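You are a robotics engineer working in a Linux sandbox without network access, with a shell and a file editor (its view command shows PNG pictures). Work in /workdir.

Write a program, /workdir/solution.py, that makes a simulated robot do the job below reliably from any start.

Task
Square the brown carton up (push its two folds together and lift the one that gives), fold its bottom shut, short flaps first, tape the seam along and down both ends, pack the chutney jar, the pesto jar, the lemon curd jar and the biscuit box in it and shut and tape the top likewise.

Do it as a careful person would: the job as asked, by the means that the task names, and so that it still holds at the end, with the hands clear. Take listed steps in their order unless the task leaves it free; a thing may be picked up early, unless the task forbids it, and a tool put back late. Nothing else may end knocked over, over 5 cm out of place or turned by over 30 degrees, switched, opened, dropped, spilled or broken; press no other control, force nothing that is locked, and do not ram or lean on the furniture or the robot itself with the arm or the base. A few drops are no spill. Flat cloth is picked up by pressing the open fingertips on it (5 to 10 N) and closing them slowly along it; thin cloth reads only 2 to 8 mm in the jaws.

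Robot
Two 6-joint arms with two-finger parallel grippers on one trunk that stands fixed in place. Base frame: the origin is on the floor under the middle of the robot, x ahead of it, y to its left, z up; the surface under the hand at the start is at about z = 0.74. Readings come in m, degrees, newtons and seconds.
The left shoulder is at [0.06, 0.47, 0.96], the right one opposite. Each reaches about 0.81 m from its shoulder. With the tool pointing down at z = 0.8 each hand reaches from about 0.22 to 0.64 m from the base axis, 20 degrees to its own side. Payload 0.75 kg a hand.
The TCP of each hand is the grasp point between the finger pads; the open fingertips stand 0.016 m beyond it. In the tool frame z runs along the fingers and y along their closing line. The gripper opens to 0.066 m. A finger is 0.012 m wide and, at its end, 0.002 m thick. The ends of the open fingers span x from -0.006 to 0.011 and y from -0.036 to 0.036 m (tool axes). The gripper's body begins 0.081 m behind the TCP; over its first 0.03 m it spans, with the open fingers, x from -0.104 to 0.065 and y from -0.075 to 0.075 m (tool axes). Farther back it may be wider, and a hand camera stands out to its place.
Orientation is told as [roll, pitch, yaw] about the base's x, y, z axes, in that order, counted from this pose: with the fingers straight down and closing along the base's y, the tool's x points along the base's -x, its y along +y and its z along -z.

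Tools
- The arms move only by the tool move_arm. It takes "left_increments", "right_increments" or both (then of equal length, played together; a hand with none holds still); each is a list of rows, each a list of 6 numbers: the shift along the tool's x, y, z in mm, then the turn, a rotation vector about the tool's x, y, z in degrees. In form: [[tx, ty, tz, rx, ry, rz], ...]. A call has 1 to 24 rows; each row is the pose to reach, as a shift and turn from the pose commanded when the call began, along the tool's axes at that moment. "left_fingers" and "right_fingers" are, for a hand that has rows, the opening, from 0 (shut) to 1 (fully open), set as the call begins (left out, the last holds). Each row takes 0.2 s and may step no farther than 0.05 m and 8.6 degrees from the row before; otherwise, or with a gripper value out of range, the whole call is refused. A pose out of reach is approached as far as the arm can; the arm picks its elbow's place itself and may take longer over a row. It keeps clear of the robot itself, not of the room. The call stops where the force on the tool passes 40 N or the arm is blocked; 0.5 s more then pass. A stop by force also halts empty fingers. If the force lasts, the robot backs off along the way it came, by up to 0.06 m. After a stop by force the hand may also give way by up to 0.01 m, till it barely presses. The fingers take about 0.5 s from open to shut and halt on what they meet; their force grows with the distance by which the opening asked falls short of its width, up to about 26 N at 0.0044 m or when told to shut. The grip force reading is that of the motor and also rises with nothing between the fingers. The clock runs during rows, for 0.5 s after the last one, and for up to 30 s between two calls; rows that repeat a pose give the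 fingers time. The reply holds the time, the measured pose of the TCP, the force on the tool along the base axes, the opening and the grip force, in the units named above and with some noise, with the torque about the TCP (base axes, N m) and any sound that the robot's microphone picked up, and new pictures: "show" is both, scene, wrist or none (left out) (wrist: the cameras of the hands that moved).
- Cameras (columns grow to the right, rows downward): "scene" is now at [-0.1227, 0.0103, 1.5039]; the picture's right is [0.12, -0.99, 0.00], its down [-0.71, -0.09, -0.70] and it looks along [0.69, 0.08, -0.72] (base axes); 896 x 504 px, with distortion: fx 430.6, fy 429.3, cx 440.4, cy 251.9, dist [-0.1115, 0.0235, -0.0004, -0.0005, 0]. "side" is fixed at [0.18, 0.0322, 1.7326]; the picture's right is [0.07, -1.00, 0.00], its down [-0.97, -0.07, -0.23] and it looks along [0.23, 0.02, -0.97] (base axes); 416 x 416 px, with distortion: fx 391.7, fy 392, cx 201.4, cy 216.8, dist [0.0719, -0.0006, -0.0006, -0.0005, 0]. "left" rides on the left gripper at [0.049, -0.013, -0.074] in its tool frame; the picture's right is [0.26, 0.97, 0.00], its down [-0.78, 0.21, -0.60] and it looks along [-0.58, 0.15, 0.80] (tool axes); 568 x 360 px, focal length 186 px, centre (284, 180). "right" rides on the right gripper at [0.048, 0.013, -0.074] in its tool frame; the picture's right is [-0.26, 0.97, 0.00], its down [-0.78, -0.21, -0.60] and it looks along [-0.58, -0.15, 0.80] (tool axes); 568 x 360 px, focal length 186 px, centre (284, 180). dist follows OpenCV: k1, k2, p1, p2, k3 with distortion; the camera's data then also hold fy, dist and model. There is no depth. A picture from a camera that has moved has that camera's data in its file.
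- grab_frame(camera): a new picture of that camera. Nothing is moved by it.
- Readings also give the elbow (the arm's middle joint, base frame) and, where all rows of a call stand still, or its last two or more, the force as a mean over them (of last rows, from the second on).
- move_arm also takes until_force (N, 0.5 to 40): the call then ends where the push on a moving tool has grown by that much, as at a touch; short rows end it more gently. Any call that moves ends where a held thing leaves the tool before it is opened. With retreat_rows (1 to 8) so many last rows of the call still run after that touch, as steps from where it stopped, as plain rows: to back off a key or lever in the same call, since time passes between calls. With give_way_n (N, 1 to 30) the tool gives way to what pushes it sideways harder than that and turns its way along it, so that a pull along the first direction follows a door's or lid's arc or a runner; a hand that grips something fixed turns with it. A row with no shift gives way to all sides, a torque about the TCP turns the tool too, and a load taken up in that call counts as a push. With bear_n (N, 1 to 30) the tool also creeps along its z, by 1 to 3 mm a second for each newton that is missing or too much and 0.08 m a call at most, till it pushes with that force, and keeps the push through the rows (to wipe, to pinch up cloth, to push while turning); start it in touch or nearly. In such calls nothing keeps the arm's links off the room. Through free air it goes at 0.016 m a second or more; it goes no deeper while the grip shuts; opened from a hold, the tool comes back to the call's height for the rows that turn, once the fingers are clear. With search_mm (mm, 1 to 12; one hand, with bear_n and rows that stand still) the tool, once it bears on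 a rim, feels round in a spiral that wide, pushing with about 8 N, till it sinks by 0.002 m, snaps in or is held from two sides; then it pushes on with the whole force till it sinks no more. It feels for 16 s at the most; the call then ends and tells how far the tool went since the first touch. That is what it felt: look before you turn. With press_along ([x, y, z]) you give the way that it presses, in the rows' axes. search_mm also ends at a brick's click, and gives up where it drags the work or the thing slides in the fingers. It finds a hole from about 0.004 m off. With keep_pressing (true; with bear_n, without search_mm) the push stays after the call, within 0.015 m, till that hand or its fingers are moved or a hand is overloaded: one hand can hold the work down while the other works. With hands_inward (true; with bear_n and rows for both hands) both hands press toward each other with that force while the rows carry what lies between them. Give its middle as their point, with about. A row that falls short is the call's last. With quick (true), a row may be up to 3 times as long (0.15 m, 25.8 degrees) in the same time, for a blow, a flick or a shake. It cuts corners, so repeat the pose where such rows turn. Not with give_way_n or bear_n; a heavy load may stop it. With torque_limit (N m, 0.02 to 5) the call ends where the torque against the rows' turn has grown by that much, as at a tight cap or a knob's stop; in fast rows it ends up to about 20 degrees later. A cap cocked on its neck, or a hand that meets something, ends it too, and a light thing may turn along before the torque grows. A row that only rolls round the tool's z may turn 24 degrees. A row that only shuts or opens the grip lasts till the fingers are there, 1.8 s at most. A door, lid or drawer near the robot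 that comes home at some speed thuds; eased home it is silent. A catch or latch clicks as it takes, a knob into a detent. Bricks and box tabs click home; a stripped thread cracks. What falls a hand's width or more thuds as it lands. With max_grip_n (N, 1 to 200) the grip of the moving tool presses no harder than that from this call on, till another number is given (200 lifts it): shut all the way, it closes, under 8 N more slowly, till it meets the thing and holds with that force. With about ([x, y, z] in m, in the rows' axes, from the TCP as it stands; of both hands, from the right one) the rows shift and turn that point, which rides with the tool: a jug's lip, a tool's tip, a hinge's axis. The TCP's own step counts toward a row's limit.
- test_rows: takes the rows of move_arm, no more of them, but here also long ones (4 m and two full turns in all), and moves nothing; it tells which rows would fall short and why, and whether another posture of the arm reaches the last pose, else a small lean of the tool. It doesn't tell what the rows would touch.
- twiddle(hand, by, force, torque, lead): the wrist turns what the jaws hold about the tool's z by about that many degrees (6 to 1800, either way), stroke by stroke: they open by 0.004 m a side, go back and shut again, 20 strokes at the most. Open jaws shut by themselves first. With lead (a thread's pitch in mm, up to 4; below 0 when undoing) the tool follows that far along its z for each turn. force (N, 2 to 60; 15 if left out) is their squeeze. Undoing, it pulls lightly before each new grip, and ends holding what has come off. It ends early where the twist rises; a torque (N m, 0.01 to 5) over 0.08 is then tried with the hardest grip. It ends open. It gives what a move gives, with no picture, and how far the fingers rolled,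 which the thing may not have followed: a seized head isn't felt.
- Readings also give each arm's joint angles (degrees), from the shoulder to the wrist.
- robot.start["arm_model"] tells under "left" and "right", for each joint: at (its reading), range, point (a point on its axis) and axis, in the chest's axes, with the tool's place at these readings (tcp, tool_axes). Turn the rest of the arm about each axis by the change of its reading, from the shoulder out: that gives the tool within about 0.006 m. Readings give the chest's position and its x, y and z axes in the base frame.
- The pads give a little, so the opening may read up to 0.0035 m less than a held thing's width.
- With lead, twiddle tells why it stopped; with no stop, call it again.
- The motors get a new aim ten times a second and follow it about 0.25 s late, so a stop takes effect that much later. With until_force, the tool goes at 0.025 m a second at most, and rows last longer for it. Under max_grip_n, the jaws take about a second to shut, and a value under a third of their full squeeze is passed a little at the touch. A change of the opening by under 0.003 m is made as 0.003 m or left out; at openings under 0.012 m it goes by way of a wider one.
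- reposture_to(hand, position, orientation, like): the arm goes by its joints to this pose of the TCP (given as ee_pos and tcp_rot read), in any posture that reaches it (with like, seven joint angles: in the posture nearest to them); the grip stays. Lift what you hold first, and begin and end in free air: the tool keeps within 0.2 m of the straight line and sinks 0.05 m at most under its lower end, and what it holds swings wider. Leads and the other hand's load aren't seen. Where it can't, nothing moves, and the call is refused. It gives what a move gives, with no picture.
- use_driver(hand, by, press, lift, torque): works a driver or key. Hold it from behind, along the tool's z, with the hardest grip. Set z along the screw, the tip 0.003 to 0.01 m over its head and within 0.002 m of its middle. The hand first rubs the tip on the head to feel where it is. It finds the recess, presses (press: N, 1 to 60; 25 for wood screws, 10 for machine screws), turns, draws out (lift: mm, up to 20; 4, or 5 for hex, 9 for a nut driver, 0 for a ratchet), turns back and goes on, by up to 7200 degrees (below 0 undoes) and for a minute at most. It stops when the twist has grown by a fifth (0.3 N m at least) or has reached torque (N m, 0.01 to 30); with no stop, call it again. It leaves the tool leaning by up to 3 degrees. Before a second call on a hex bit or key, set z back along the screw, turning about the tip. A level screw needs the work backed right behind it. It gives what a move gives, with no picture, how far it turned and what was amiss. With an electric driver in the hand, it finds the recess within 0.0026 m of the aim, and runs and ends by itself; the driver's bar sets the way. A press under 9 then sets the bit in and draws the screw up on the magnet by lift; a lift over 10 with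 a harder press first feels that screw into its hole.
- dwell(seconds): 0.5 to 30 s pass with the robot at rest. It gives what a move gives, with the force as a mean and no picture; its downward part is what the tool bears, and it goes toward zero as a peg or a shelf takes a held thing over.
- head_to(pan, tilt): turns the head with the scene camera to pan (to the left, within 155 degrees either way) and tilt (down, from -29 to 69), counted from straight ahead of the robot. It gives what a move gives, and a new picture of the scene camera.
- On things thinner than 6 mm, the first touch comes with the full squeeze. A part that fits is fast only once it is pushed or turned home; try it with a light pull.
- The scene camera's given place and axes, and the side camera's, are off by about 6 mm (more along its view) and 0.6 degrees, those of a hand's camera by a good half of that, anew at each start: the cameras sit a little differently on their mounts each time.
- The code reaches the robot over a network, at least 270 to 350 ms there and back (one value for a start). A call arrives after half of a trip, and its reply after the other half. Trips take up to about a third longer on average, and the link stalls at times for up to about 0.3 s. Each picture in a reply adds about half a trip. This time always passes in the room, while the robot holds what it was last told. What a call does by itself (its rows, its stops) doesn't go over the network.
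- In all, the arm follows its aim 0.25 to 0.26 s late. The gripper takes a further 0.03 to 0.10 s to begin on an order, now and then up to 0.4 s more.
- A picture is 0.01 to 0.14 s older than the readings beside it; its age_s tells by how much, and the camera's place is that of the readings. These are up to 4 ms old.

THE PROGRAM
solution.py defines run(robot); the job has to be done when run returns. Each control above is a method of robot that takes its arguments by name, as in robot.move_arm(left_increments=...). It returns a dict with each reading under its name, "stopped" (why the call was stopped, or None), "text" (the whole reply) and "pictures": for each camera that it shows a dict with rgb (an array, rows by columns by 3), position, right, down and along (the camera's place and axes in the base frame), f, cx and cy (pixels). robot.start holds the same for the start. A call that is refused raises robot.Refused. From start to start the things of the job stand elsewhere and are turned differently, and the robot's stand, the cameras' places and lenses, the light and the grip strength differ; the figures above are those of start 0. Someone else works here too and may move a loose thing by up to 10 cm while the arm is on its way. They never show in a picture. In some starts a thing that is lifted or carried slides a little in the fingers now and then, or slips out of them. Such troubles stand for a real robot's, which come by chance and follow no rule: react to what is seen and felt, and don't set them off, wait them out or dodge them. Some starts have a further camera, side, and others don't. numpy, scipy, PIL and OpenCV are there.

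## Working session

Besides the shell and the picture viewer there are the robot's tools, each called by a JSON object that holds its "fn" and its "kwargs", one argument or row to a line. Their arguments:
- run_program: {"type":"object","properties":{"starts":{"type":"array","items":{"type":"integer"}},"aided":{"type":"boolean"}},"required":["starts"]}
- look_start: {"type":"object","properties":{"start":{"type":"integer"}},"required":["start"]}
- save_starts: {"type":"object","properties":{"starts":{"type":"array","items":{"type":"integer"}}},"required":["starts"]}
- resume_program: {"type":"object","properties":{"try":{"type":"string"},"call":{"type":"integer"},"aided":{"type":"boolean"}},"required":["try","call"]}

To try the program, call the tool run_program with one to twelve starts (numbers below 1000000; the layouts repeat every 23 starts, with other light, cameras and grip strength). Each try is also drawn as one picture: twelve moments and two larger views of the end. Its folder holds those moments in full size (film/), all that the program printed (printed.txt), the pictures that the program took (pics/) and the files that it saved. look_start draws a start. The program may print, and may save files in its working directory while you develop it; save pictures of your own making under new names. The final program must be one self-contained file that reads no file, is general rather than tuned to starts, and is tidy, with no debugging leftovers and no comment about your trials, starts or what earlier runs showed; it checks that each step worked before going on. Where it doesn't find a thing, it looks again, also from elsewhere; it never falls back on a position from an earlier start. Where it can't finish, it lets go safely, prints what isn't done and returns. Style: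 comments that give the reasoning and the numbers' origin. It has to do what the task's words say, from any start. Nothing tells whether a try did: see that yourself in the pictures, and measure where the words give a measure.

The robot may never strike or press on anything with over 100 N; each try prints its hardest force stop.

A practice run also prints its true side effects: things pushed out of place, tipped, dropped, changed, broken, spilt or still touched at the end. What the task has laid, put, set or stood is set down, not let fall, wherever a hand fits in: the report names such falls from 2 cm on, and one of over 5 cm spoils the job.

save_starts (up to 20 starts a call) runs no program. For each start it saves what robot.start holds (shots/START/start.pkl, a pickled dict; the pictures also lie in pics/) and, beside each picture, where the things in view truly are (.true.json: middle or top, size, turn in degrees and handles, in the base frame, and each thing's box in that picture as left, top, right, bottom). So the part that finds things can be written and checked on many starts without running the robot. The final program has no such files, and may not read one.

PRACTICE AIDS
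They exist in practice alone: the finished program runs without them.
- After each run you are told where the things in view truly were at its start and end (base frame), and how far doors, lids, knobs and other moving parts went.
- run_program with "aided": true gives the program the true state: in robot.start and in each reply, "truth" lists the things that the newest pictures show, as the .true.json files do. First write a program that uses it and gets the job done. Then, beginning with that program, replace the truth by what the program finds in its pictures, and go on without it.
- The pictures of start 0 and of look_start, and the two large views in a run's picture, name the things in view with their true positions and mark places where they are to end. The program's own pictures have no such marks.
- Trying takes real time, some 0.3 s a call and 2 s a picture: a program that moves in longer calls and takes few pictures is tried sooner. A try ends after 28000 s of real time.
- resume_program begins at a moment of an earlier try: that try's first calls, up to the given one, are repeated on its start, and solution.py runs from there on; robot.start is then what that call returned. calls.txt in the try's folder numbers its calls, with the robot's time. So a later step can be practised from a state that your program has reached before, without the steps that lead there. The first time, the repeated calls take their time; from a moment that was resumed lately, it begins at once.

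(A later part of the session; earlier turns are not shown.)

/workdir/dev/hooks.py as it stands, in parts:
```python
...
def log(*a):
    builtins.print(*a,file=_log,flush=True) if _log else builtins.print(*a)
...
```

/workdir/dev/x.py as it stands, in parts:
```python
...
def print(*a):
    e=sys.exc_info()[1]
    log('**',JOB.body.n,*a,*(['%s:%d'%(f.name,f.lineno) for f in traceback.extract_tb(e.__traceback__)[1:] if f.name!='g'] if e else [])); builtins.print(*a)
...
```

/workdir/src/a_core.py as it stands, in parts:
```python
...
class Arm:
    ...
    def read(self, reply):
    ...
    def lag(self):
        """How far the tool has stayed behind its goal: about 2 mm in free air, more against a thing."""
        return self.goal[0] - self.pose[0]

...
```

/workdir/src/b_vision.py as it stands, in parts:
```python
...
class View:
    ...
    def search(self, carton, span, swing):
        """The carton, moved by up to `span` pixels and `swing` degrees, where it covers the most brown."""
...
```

View /workdir/v/m.png

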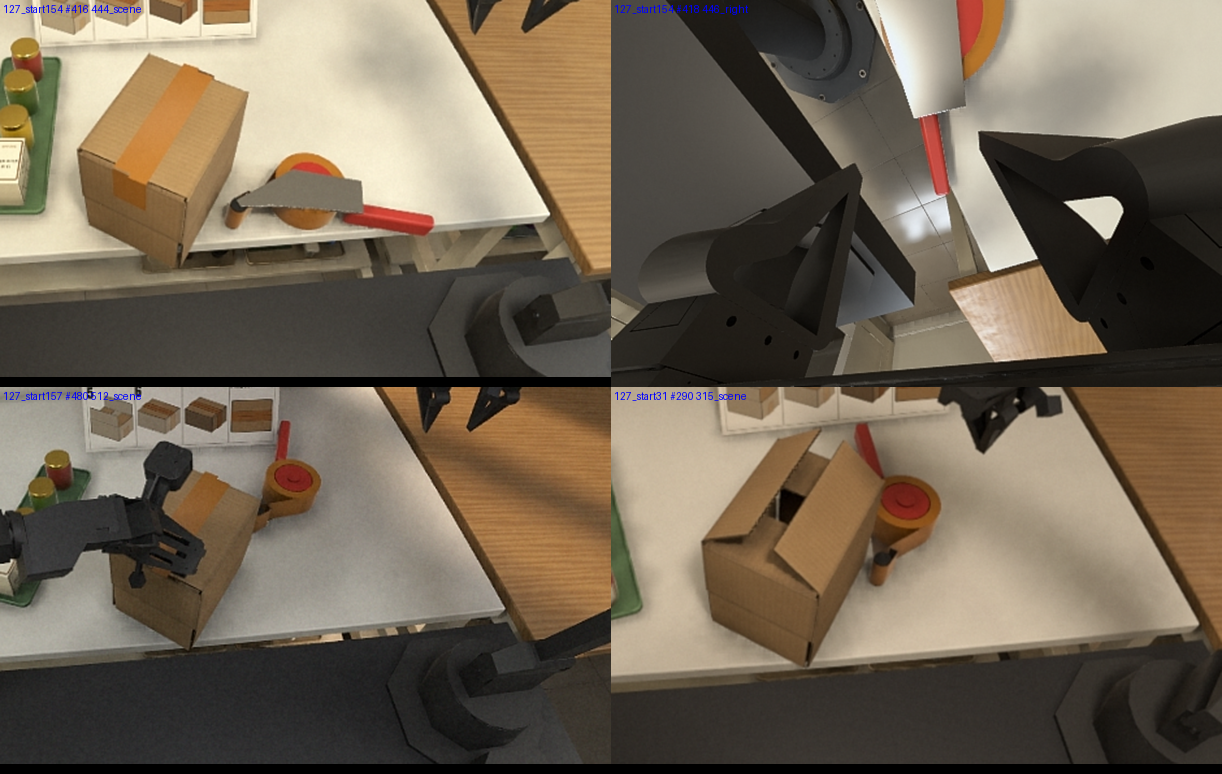

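```bash
cd /workdir && ./L 127_start122 . | sed -n '/take_gun call/,/take_gun'"''"' call/p' | cut -c1-190 | head -40; W=250 ./TR 127_start122 310 332
```

```text
== take_gun call 277 t 466
#293 gun i 44 43 43 tool(-1 3 -1) seat 50.2 -10.6 gap 21.9
== lay_tape call 294 t 509
#295 lay_tape:1797 sh(94) T (422 -58 862) yaw 157 tilt 0 c87 u(90 90 5 90) l(1 -1 0 6) | d(-0 2 1) r(-0 0 0) c-0 u(0 -2 85 2)
#299 seat 50.6 dz -5 4 113 113 tool(-6 3 -11) seat 50.1 -10.2
STOPPED 328 stopped in row 3 (right hand): the force on the tool passed its limit at 40 N (the readings are from after the lay_tape:1826
** 329 While shutting and taping the bottom: stopped in row 3 (right hand): the force on the tool passed its limit at 40 N. seal:1908 lay_tape:1826 roll:1807 move:294 send:320
== let_go call 329 t 552
STOPPED 330 stopped in row 3 (right hand): the force on the tool passed its limit at 40 N (the readings are from after the let_go:2237
== let_go' call 330 t 554
STOPPED 331 stopped in row 3 (right hand): the force on the tool passed its limit at 40 N (the readings are from after the let_go:2237
== let_go'' call 331 t 556
STOPPED 332 stopped in row 3 (right hand): the force on the tool passed its limit at 40 N (the readings are from after the let_go:2237
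== let_go''' call 332 t 557
STOPPED 333 stopped in row 4 (right hand): the force on the tool passed its limit at 40 N (the readings are from after the let_go:2237
== let_go'''' call 333 t 558
STOPPED 334 stopped in row 4 (right hand): the force on the tool passed its limit at 40 N (the readings are from after the let_go:2237
== let_go''''' call 334 t 560
#351 seal:1900 sh(92) T (425 -60 862) yaw 160 tilt 0 c88 u(85 89 4 51) l(1 -1 1 6) | d(-9 -0 1) r(0 1 -0) c-1 u(-0 -6 46 1)
== fold_flaps' call 351 t 604
== fold_left_flap' call 351 t 604
#352 fold_left_flap:1587 sh(92) T (425 -60 862) yaw 160 tilt 0 c88 u(85 89 4 51) l(1 -1 1 6) | d(-9 -0 1) r(0 1 -0) c-1 u(-0 -6 46 1)
#365 fold_left_flap:1601 sh(88) T (417 -69 866) yaw 160 tilt 0 c88 u(87 89 4 66) l(1 -1 2 6) | d(-2 -0 -3) r(0 1 -0) c-0 u(-2 -8 46 2)
#372 fold_right_flap:1613 sh(90) T (417 -72 866) yaw 160 tilt 0 c87 u(90 90 4 90) l(1 -1 2 6) | d(-1 -1 -3) r(0 1 -0) c-0 u(-5 -10 45 1)
#385 hold_seam:1639 sh(100) T (422 -68 866) yaw 160 tilt 1 c87 u(90 90 90 90) l(1 -1 -1 10) | d(-2 -2 -3) r(0 1 0) c-0 u(-5 -11 -0 1)
#395 hold_seam:1658 sh(94) T (422 -68 866) yaw 160 tilt 1 c87 u(90 90 90 90) l(1 -1 -1 10) | d(-1 -2 -3) r(0 1 0) c-0 u(0 -2 -3 2)
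== take_gun' call 395 t 669
#409 gun i 44 43 43 tool(4 -2 -1) seat 49.6 -10.5 gap 21.6
== lay_tape' call 410 t 700
#411 lay_tape:1797 sh(98) T (422 -68 866) yaw 160 tilt 1 c87 u(90 90 90 90) l(1 -1 -1 10) | d(-1 -2 -3) r(0 1 0) c-0 u(0 -2 -3 2)
#415 seat 49.6 dz -2 113 112 112 tool(-2 3 -2) seat 49.4 -9.7
  [424] heard: rip
STOPPED 432 stopped in row 2 (right hand): the force on the tool passed its limit at 40 N (the readings are from after the lay_tape:1826
  [432] heard: rip
** 433 While shutting and taping the bottom: stopped in row 2 (right hand): the force on the tool passed its limit at 40 N. seal:1908 lay_tape:1826 roll:1807 move:294 send:320
== let_go'''''' call 433 t 733
STOPPED 434 stopped in row 4 (right hand): the force on the tool passed its limit at 40 N (the readings are from after the let_go:2237
== let_go''''''' call 434 t 735
STOPPED 435 stopped in row 4 (right hand): the force on the tool passed its limit at 40 N (the readings are from after the let_go:2237
== let_go'''''''' call 435 t 736

310 lay_tape:1824 r(549 -100 883) lag(-1 2 -3) F(-0 -1 -3) g21.9 T (422 -58 862) yaw 157 c87 u(90 90 4 90) | roller(-143 -13 -29) read(-134 -9 -32) goal(-132 -9 -35) phi 110 111 111 tool(-5 7 -4) seat 50.0 -11.9
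312 lay_tape:1826 r(517 -95 879) lag(4 -7 4) F(17 1 -4) g22.3 T (422 -58 862) yaw 157 c87 u(90 90 4 90) | roller(-117 -6 -37) read(-103 -2 -37) goal(-112 -0 -34) phi 110 114 113 tool(-4 14 -3) seat 50.0 -14.3
314 lay_tape:1824 r(550 -100 882) lag(-1 2 4) F(22 5 -1) g21.9 T (422 -58 862) yaw 157 c87 u(90 90 4 90) | roller(-144 -11 -32) read(-135 -10 -34) goal(-133 -12 -30) phi 110 111 111 tool(-5 7 -2) seat 49.4 -11.7
316 lay_tape:1826 r(516 -93 883) lag(6 -6 5) F(20 2 -3) g22.3 T (422 -58 862) yaw 157 c87 u(90 90 4 90) | roller(-115 -6 -34) read(-101 -3 -33) goal(-113 -3 -29) phi 110 113 112 tool(-3 14 -2) seat 49.6 -14.1
318 lay_tape:1824 r(551 -100 892) lag(-2 4 2) F(-16 -5 -8) g21.9 T (422 -58 862) yaw 157 c87 u(90 90 4 90) | roller(-147 -13 -24) read(-136 -10 -24) goal(-133 -12 -22) phi 109 111 111 tool(-3 11 -3) seat 49.5 -13.0
320 lay_tape:1826 r(521 -92 888) lag(3 -7 7) F(26 4 -1) g22.1 T (422 -58 862) yaw 157 c87 u(90 90 4 90) | roller(-116 -9 -28) read(-106 -6 -27) goal(-113 -3 -21) phi 111 113 112 tool(-2 10 -3) seat 49.4 -12.7
322 lay_tape:1824 r(550 -99 891) lag(-1 2 7) F(1 0 -7) g21.9 T (422 -58 862) yaw 157 c87 u(90 90 4 90) | roller(-144 -13 -24) read(-135 -11 -25) goal(-134 -15 -18) phi 109 111 110 tool(-3 8 -2) seat 49.3 -12.2
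324 lay_tape:1826 r(518 -90 894) lag(6 -8 5) F(4 -2 -8) g22.3 T (422 -58 862) yaw 157 c87 u(90 90 4 90) | roller(-117 -12 -25) read(-102 -7 -21) goal(-114 -6 -18) phi 109 113 112 tool(-1 16 -4) seat 50.0 -14.6
326 lay_tape:1824 r(553 -99 903) lag(-3 4 -1) F(-15 -5 -8) g21.9 T (422 -58 862) yaw 157 c87 u(90 90 4 90) | roller(-148 -15 -14) read(-138 -12 -12) goal(-134 -15 -13) phi 109 111 110 tool(-2 10 -2) seat 49.3 -12.7
328 lay_tape:1826 r(521 -92 872) lag(-2 -6 35) F(-6 -3 -5) g22.1 T (422 -58 862) yaw 157 c87 u(90 90 4 90) | roller(-115 -8 -45) read(-105 -6 -44) goal(-114 -6 -13) phi 112 114 112 tool(-2 9 -2) seat 49.2 -12.7
330 let_go:2237 r(515 -106 861) lag(-68 -156 103) F(-15 -4 -5) g22.1
331 let_go:2237 r(509 -119 850) lag(-68 -155 103) F(-10 -3 -6) g22.1
332 let_go:2237 r(503 -132 838) lag(-68 -155 104) F(-12 -3 -6) g22.1
```

```bash
cd /workdir && ./L 127_start122 . | sed -n '/fold_short_flaps call/,/take_gun call/p' | cut -c1-190; W=200 ./TR 127_start122 246 277; CROP=280,100,620,400 SC=1.2 COLS=3 python3 dev/pic.py 127_start122:252,265,276
```

```text
246 fold_left_flap:1600 l(409 -72 956) lag(-4 -3 -7) F(-4 10 10)
248 fold_left_flap:1604 l(409 -72 956) lag(-4 -3 -7) F(-3 7 8)
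249 fold_left_flap:1605 r(373 -119 1013) lag(-1 0 0) F(0 1 -4)
250 fold_left_flap:1606 l(405 -78 947) lag(-4 -2 -12) F(0 3 3)
251 fold_left_flap:1606 l(402 -83 921) lag(-2 -0 -2) F(-8 7 5)
252 fold_left_flap:1606 l(402 -83 919) lag(-2 0 -8) F(-8 9 11)
253 fold_right_flap:1612 r(332 -186 1030) lag(-4 -0 2) F(6 7 2)
255 fold_right_flap:1622 r(360 -201 1019) lag(-0 -1 2) F(7 2 2)
256 fold_right_flap:1623 r(362 -201 970) lag(-1 -1 1) F(2 -0 3)
257 fold_right_flap:1623 r(358 -202 970) lag(2 -0 1) F(5 4 -0)
258 fold_right_flap:1626 r(372 -183 975) lag(1 -0 -0) F(-7 -6 -1)
259 fold_right_flap:1626 r(377 -175 974) lag(1 -0 -1) F(-8 -7 -2)
260 fold_right_flap:1626 r(381 -168 973) lag(1 0 -1) F(-7 -8 2)
261 fold_right_flap:1626 r(388 -162 968) lag(-1 2 -0) F(-7 -8 1)
262 fold_right_flap:1626 r(395 -153 957) lag(-1 4 3) F(-8 -9 1)
263 fold_right_flap:1626 r(403 -149 945) lag(-3 8 2) F(-9 -12 4)
264 fold_right_flap:1626 r(408 -146 932) lag(-5 11 2) F(-6 -9 3)
265 fold_right_flap:1626 r(409 -141 915) lag(-4 9 3) F(1 -4 7)
266 fold_right_flap:1626 r(410 -141 915) lag(-4 9 -1) F(-1 -7 15)
268 hold_seam:1647 l(417 -44 980) lag(-2 -2 1) F(10 -10 -0)
269 hold_seam:1648 l(380 -28 1012) lag(-2 -2 -0) F(10 -8 1)
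270 hold_seam:1650 l(368 -14 1002) lag(1 -1 1) F(6 -10 0)
271 hold_seam:1651 l(369 -16 971) lag(-1 -1 1) F(1 -0 3)
272 hold_seam:1651 l(368 -16 969) lag(0 -1 3) F(3 -5 2)
273 hold_seam:1652 l(358 -36 930) lag(2 -1 -2) F(1 -2 11)
274 hold_seam:1653 l(357 -38 922) lag(3 1 -7) F(-5 9 15)
275 hold_seam:1655 r(387 -180 1013) lag(-1 2 1) F(0 1 -3)
276 hold_seam:1656 r(365 -225 1064) lag(1 1 0) F(0 1 -3)
(1224, 360)
```

View /workdir/v/m.png

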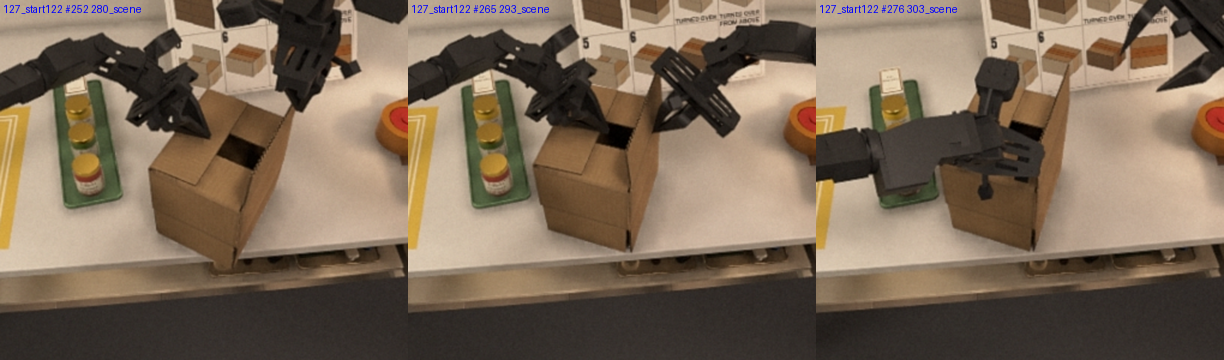

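```bash
cd /workdir && N=3000 ./L 127_start122 . | sed -n '/== fold_short_flaps call/,/== take_gun call/p' | cut -c1-190; for r in runs/12[347]*; do echo -n "$(basename $r): "; python3 - $r <<'E'
import sys,re,numpy as np
T=open(sys.argv[1]+'/trace.txt').read().split('\n'); Lg=open(sys.argv[1]+'/log.txt').read()
i=next(k for k,l in enumerate(T) if 'fold_right_flap' in l)
l=T[i-1]; m=re.search(r'lag\(([-\d ]+)\) F\(([-\d ]+)\)',l)
a=re.search(r'fold_right_flap:\d+ sh\S+.* T \((\S+) (\S+) \S+ yaw (\d+) tilt 0 c(\d+)',Lg); b=re.search(r'hold_seam:\d+ sh\S+.* T \((\S+) (\S+) \S+ yaw (\d+) tilt \d+ c\d+ u\(([-\d ]+)\)',Lg)
print('L lag(%s) F(%s)'%(m[1],m[2]),'c',a[4],'moved',int(b[1])-int(a[1]),int(b[2])-int(a[2]),'yaw',int(b[3])-int(a[3]),'u',b[4],'| R lags',' '.join('%.0f'%(np.array([float(x) for x in re.search(r'lag\(([-\d ]+)\)',x)[1].split()])@[.574,.819,0]) for x in T[i+4:i+10]))
E
done
```

```text
== fold_short_flaps call 213 t 371
#214 fold_short_flaps:1534 sh(90) T (393 -85 866) yaw 150 tilt 0 c82 u(15 15 -4 -4) | d(-3 -0 -1) r(0 0 -0) c-0 u(3 1 -0 0)
#217 check_unmoved:1452 sh(83) T (393 -85 866) yaw 150 tilt 0 c82 u(15 15 -4 -4) | d(-3 0 -1) r(0 0 -0) c-0 u(3 1 -0 0)
#229 fold_short_flaps:1543 sh(90) T (394 -94 866) yaw 147 tilt 0 c88 u(103 92 -4 -9) | d(-2 0 -1) r(0 0 -0) c0 u(-3 -1 -0 1)
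== fold_left_flap call 233 t 402
#234 fold_left_flap:1587 sh(95) T (394 -94 866) yaw 147 tilt 0 c88 u(96 96 -4 -9) | d(-2 -1 -1) r(0 0 -0) c-0 u(-6 -7 1 -0)
#247 fold_left_flap:1601 sh(94) T (394 -96 866) yaw 147 tilt 0 c87 u(97 98 -4 53) | d(-2 -0 -2) r(1 -0 0) c0 u(-7 -10 1 6)
#254 fold_right_flap:1613 sh(96) T (391 -101 866) yaw 147 tilt 0 c87 u(90 90 -4 90) | d(-2 -1 -2) r(1 -0 0) c0 u(0 -4 1 0)
#267 hold_seam:1639 sh(88) x2 T (422 -58 864) yaw 157 tilt 1 c87 u(90 90 7 90) l(1 -1 -3 19) | d(-5 -3 -0) r(1 -0 0) c1 u(0 -4 81 1)
#277 hold_seam:1658 sh(96) T (422 -58 862) yaw 157 tilt 0 c87 u(90 90 5 90) l(1 -1 0 6) | d(-1 2 2) r(-0 0 0) c-0 u(0 -2 85 1)
== take_gun call 277 t 466
123_start10: L lag(-5 -1 -9) F(-9 10 12) c 87 moved 3 1 yaw 1 u 90 90 90 90 | R lags -2 -3 -2 -2 -1 -1
123_start22: L lag(-3 2 -9) F(-5 7 11) c 87 moved 4 3 yaw 1 u 90 90 90 90 | R lags 0 -1 0 -1 -1 1
123_start47: L lag(-2 0 -9) F(-7 9 13) c 87 moved 5 3 yaw 0 u 90 90 90 90 | R lags -2 -1 -1 -1 0 0
123_start48: L lag(-4 -2 -8) F(-6 5 10) c 87 moved 3 3 yaw 1 u 90 90 90 90 | R lags -1 -2 -1 1 1 -1
123_start5: L lag(-5 -1 -11) F(-5 6 14) c 87 moved 0 0 yaw 0 u 90 90 90 90 | R lags -2 -2 -1 -1 -1 1
123_start52: L lag(-3 1 -9) F(-7 8 13) c 87 moved 4 2 yaw 0 u 90 90 90 90 | R lags -2 -1 -1 -1 0 0
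123_start57: L lag(-3 -1 -9) F(-7 8 13) c 87 moved 3 3 yaw 0 u 90 90 90 90 | R lags -2 -1 -1 -1 -1 0
123_start62: L lag(-3 -0 -8) F(-7 8 12) c 87 moved 5 4 yaw 0 u 90 90 90 90 | R lags -2 -1 -1 -1 -1 0
124_start115: L lag(-3 -0 -9) F(-8 8 11) c 87 moved 5 4 yaw 1 u 90 90 90 90 | R lags -1 -1 -1 -1 -0 -0
124_start118: L lag(-3 -0 -9) F(-7 6 11) c 87 moved 2 1 yaw 0 u 90 90 90 90 | R lags -1 -1 -0 -1 -1 -1
124_start122: L lag(-3 0 -8) F(-7 7 13) c 87 moved 5 2 yaw 1 u 90 90 90 90 | R lags -0 -1 -1 -1 -0 -3
124_start123: L lag(-3 0 -10) F(-7 8 13) c 87 moved 3 2 yaw 0 u 90 90 90 90 | R lags -2 -2 -1 -1 -1 0
124_start124: L lag(-3 -1 -10) F(-8 8 12) c 88 moved 5 4 yaw 0 u 90 90 90 90 | R lags -2 -3 -2 -2 -2 -2
124_start127: L lag(-4 0 -9) F(-6 7 12) c 87 moved 3 3 yaw 0 u 90 90 90 90 | R lags -0 -1 -1 0 0 0
124_start128: L lag(-4 -1 -8) F(-7 9 12) c 87 moved 4 2 yaw 1 u 90 90 90 90 | R lags -2 -2 -1 -1 0 -1
124_start129: L lag(-3 -1 -9) F(-5 5 12) c 87 moved 14 20 yaw 0 u 90 90 90 90 | R lags -1 -1 -0 2 2 2
124_start130: L lag(-3 1 -11) F(-6 9 15) c 87 moved 0 0 yaw 0 u 90 90 90 90 | R lags -1 -1 -1 0 1 1
124_start132: L lag(-3 -2 -7) F(-4 5 12) c 87 moved 4 1 yaw 0 u 90 90 90 90 | R lags -2 -2 -1 -1 0 0
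124_start133: L lag(-3 -0 -10) F(-8 9 14) c 87 moved 0 -1 yaw 0 u 90 90 90 90 | R lags -1 -2 -2 0 -0 -0
124_start134: L lag(-2 1 -9) F(-6 6 13) c 87 moved 6 5 yaw 0 u 90 90 90 90 | R lags -1 -1 0 1 0 0
127_start119: L lag(-5 0 -8) F(-8 9 14) c 87 moved 5 3 yaw 0 u 90 90 90 90 | R lags -1 -3 -1 -1 0 1
127_start122: L lag(-2 0 -8) F(-8 9 11) c 87 moved 31 43 yaw 10 u 90 90 7 90 | R lags 1 1 1 1 3 5
127_start124: L lag(-2 0 -10) F(-7 7 11) c 88 moved 4 3 yaw 0 u 90 90 90 90 | R lags -2 -1 -1 -1 -1 -1
127_start135: L lag(-3 -0 -9) F(-2 4 13) c 87 moved 6 5 yaw 0 u 90 90 90 90 | R lags -1 -2 -1 -0 0 1
127_start136: L lag(-2 -0 -8) F(-8 9 13) c 87 moved 3 2 yaw 0 u 90 90 90 90 | R lags -1 -2 -1 -1 -1 -2
127_start138: L lag(-4 0 -9) F(-6 7 12) c 87 moved 1 2 yaw 0 u 90 90 90 90 | R lags -2 -3 -1 -1 -1 -1
127_start154: L lag(-2 -1 -7) F(-7 9 11) c 87 moved 5 2 yaw 1 u 90 90 90 90 | R lags -3 -3 -3 -3 -2 -2
127_start156: L lag(-3 0 -10) F(-5 6 15) c 87 moved 5 2 yaw 1 u 90 90 90 90 | R lags -1 -1 -1 -1 -1 0
127_start157: L lag(-3 0 -9) F(-6 8 12) c 87 moved 4 4 yaw 0 u 90 90 90 90 | R lags 0 -2 -1 1 0 2
127_start31: L lag(-2 -0 -8) F(-7 8 12) c 87 moved 6 5 yaw 1 u 90 90 90 90 | R lags -1 -1 -0 1 -0 1
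127_start57: L lag(-2 2 -8) F(-6 5 11) c 87 moved 5 3 yaw 1 u 90 90 90 90 | R lags -2 -0 -2 -1 -1 -1
127_start78: L lag(-2 1 -9) F(-6 7 12) c 87 moved 5 3 yaw 1 u 90 90 90 90 | R lags -2 -3 -1 -1 -1 -1
```

```bash
cd /workdir && for s in 57 138; do N=3000 ./L 127_start$s . | sed -n "/== lift_tube call/,/== let_go call/p" | cut -c1-200; done; W=170 ./TR 127_start138 138 173 | grep -E "bend_square" ; CROP=280,100,620,400 SC=1.2 COLS=3 python3 dev/pic.py 127_start138:153,154,163
```

```text
== lift_tube call 165 t 284
#173 lift_tube:1295 sh(96) T (425 -210 777) yaw -70 tilt 90 c26 u(0 0 0 0) | d(-1 -1 -1) r(0 0 0) c0 u(1 0 1 0)
#183 lift_tube:1311 sh(89) T (313 -134 877) yaw -112 tilt 6 c26 u(0 0 -5 0) | d(3 -3 -1) r(0 1 -0) c1 u(1 3 4 1)
#194 bend_square:1340 sh(91 77) T (312 -135 878) yaw -112 tilt 6 c27 u(0 -1 -5 -1) | d(3 -2 1) r(0 1 -0) c0 u(1 5 4 4)
#205 bend_square:1340 sh(90 75) T (309 -135 880) yaw -112 tilt 6 c30 u(0 -1 -6 1) | d(3 -2 1) r(0 1 -0) c0 u(1 5 5 3)
#216 bend_square:1340 sh(88 75) T (306 -135 880) yaw -112 tilt 6 c33 u(0 -1 -6 0) | d(1 -1 1) r(-0 1 -0) c0 u(-0 4 4 5)
** 216 While squaring the carton up: the left hand does not get hold of the tube's flap. square_up:1411 bend_square:1342
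== let_go call 216 t 364
== lift_tube call 128 t 230
#130 lift_tube:1295 sh(96) T (463 -120 779) yaw -74 tilt 90 c28 u(-0 0 0 0) | d(2 0 -0) r(0 0 0) c1 u(0 1 1 -1)
#140 lift_tube:1311 sh(99) T (318 -135 874) yaw -114 tilt 6 c25 u(-0 0 -3 0) | d(5 -0 1) r(0 1 1) c1 u(1 3 4 -1)
#151 bend_square:1340 sh(97 79) T (318 -138 870) yaw -114 tilt 7 c27 u(-0 -1 -1 -1) | d(5 0 3) r(-0 1 0) c0 u(-0 5 4 3)
#162 bend_square:1340 sh(98 74) T (309 -135 869) yaw -114 tilt 4 c28 u(-0 -0 -2 -1) | d(6 0 2) r(-0 1 0) c0 u(-0 4 3 4)
#173 bend_square:1340 sh(96 76) T (308 -135 868) yaw -113 tilt 3 c28 u(-0 -1 -2 -1) | d(6 0 2) r(-1 0 0) c0 u(0 4 3 4)
** 173 While squaring the carton up: the left hand does not get hold of the tube's flap. square_up:1411 bend_square:1342
== let_go call 173 t 301
141 bend_square:1332 l(331 2 1014) lag(1 -1 -0) F(-5 8 -3) g27.9
142 bend_square:1333 l(330 -17 998) lag(3 -2 1) F(-1 2 2) g27.9
143 bend_square:1333 l(332 -22 1000) lag(1 3 -1) F(-8 13 -5) g27.9
144 bend_square:1334 l(324 -27 991) lag(9 6 -37) F(-8 9 22) g28.7
145 bend_square:1335 l(325 -27 991) lag(8 7 -37) F(0 -3 28) g28.9
146 bend_square:1335 l(326 -27 992) lag(7 7 -38) F(-8 13 18)
147 bend_square:1338 l(326 -27 992) lag(7 7 -38) F(-8 12 17)
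148 bend_square:1338 l(326 -27 992) lag(7 7 -38) F(-4 4 22) g28.3
149 bend_square:1339 l(332 -21 1025) lag(0 2 -1) F(1 -1 -4) g27.9
152 bend_square:1332 l(329 -3 1017) lag(0 1 -4) F(7 -12 4) g27.9
153 bend_square:1333 l(328 -23 998) lag(1 0 -0) F(-3 5 0) g27.9
154 bend_square:1333 l(329 -22 997) lag(-0 -0 1) F(-7 12 -4) g27.9
155 bend_square:1334 l(329 -24 989) lag(0 1 -37) F(-6 11 20) g27.6
156 bend_square:1335 l(330 -26 989) lag(-0 2 -36) F(4 -7 25) g27.6
157 bend_square:1335 l(328 -28 986) lag(2 5 -34) F(2 -7 21)
158 bend_square:1338 l(328 -28 986) lag(2 4 -34) F(1 -6 22)
159 bend_square:1338 l(327 -27 987) lag(2 4 -34) F(-2 -1 20) g27.0
160 bend_square:1339 l(328 -24 1022) lag(1 1 1) F(2 -4 -2) g27.9
163 bend_square:1332 l(319 -1 1011) lag(0 -0 1) F(1 0 2) g27.9
164 bend_square:1333 l(317 -19 994) lag(2 -2 4) F(-6 11 -3) g27.9
165 bend_square:1333 l(321 -25 1001) lag(-1 3 -4) F(-3 7 -3) g27.9
166 bend_square:1334 l(322 -26 994) lag(-2 4 -41) F(-8 16 22) g27.9
167 bend_square:1335 l(322 -26 994) lag(-2 4 -41) F(-7 14 18) g27.9
168 bend_square:1335 l(324 -26 993) lag(-4 4 -41) F(4 -5 27)
169 bend_square:1338 l(324 -26 993) lag(-4 4 -41) F(1 -5 27)
170 bend_square:1338 l(323 -26 994) lag(-3 4 -42) F(2 -4 27) g27.9
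171 bend_square:1339 l(321 -23 1028) lag(-1 1 -6) F(7 -13 4) g27.9
(1224, 258)
```

```bash
cd /workdir && sed -n '/^def pinch/,/^def lift_standing_tube/p' src/d_square.py | sed -n '1,14p;/^def long_flaps/,$p'
```

```text
def pinch(crease, outward, angle, back):
    """The hand that holds a flap by its free edge, `angle` degrees inward from upright."""
    flap = turn(np.cross(outward, Z), angle) @ Z
    return crease + flap * 0.05, tool_axes(-flap, back)


def long_flaps(body, place, yaw, corner, spreads=(0, 0)):
def long_flaps(body, place, yaw, corner, spreads=(0, 0)):
    """Both hands' poses on the long flaps of a tube that hangs 2 cm above `place`.
    """Both hands' poses on the long flaps of a tube that hangs 2 cm above `place`.


    They hold toward opposite corners, so that bringing them together squares the tube.
    They hold toward opposite corners, so that bringing them together squares the tube.
    """
    """
    centre, along = place + Z * (FLAP + HEIGHT + 0.02), heading(yaw)
    centre, along = place + Z * (FLAP + HEIGHT + 0.02), heading(yaw)
    side, half = np.cross(Z, along), heading(yaw + corner) * WIDTH / 2
    side, half = np.cross(Z, along), heading(yaw + corner) * WIDTH / 2
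    return {body.left: pinch(centre - half - along * 0.04, -side, -spreads[0], along),
    return {body.left: pinch(centre - half - along * 0.04, -side, -spreads[0], along),
            body.right: pinch(centre + half + along * 0.02, side, -spreads[1], along)}


def push_ahead(job):
    """Push the lying tube on, by its upper flap's edge, till the hand fits between it and the robot's platform."""
    body, right, tube = job.body, job.body.right, job.carton
    for ahead in np.arange(0, 0.1, 0.004):
        if leeway(right, roof_grasp(tube.but(centre=tube.centre + X * ahead), *ROOF_WAY[-1]), NOTHING) > 0.006:
            break
    if ahead:
        across = unit(flat(tube.along))
        back = np.cross(across, Z)
        # The two fingers straddle the tube's centre of gravity, which is 66 mm left of the flap's middle.
        point, axes = tips_at(tube.crease(RIGHT)[0] + back * (FLAP + 0.02) - across * 0.055 - Z * 0.012, tool_axes(-Z, back))
        body.travel({right: (point + Z * 0.06, axes)}, fingers={right: 0.8})
        body.place({right: (point, axes)}, step=0.015)
        body.move({right: (point + X * (ahead + 0.022), axes)}, step=0.008)
        body.move({right: [right.shifted(back * 0.01), right.shifted(back * 0.01 + Z * 0.08)]}, step=0.015)
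        job.carton = tube.but(centre=tube.centre + X * ahead)


def lift_tube(job, place):
    """Take the lying tube by its upper bottom flap and let it hang bottom up."""
    body, right = job.body, job.body.right
    push_ahead(job)
    for _ in range(3):
        body.move({right: roof_grasp(job.carton, 0.03, 0.11, 75)}, fingers={right: 0.65})
        tube = job.locate(LYING)
        way = [roof_grasp(tube, *stage) for stage in ROOF_WAY]
        body.place({right: way[0]}, step=0.02, swing=4)
        body.place({right: way[1:]}, step=0.012, swing=4)
        body.grip({right: 0})
        if holds_card(right):
            break
        body.grip({right: 0.65})
        body.move({right: way[1::-1]}, step=0.012, swing=4)
    else:
        raise Failed("the right hand does not get hold of the tube's flap")
    job.aloft = right,
    # Turning about the level long edge keeps the tube's weight from shearing it.
    hung = long_flaps(body, place + vec(-0.035, -0.05, 0), -112, tube.corner)[right]
    body.place({right: [roof_grasp(tube, -0.01, 0.07, 32), roof_grasp(tube, -0.02, 0.135, 50),
                        roof_grasp(tube, -0.02, 0.18, 90), hung]}, step=0.015, swing=4)
    job.locate(HANGING, guess=tube.carried(roof_grasp(tube, 0, 0, 0), right.pose))


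def lift_standing_tube(job, place):
```

```bash
cd /workdir && wc -l src/*.py
```

```text
   369 src/a_core.py
   318 src/b_vision.py
   129 src/b_vision2.py
   201 src/c_room.py
   397 src/d_square.py
   257 src/e_flaps.py
   243 src/f_tape.py
   110 src/g_turn.py
   192 src/h_pack.py
    82 src/z_run.py
  2298 total
```

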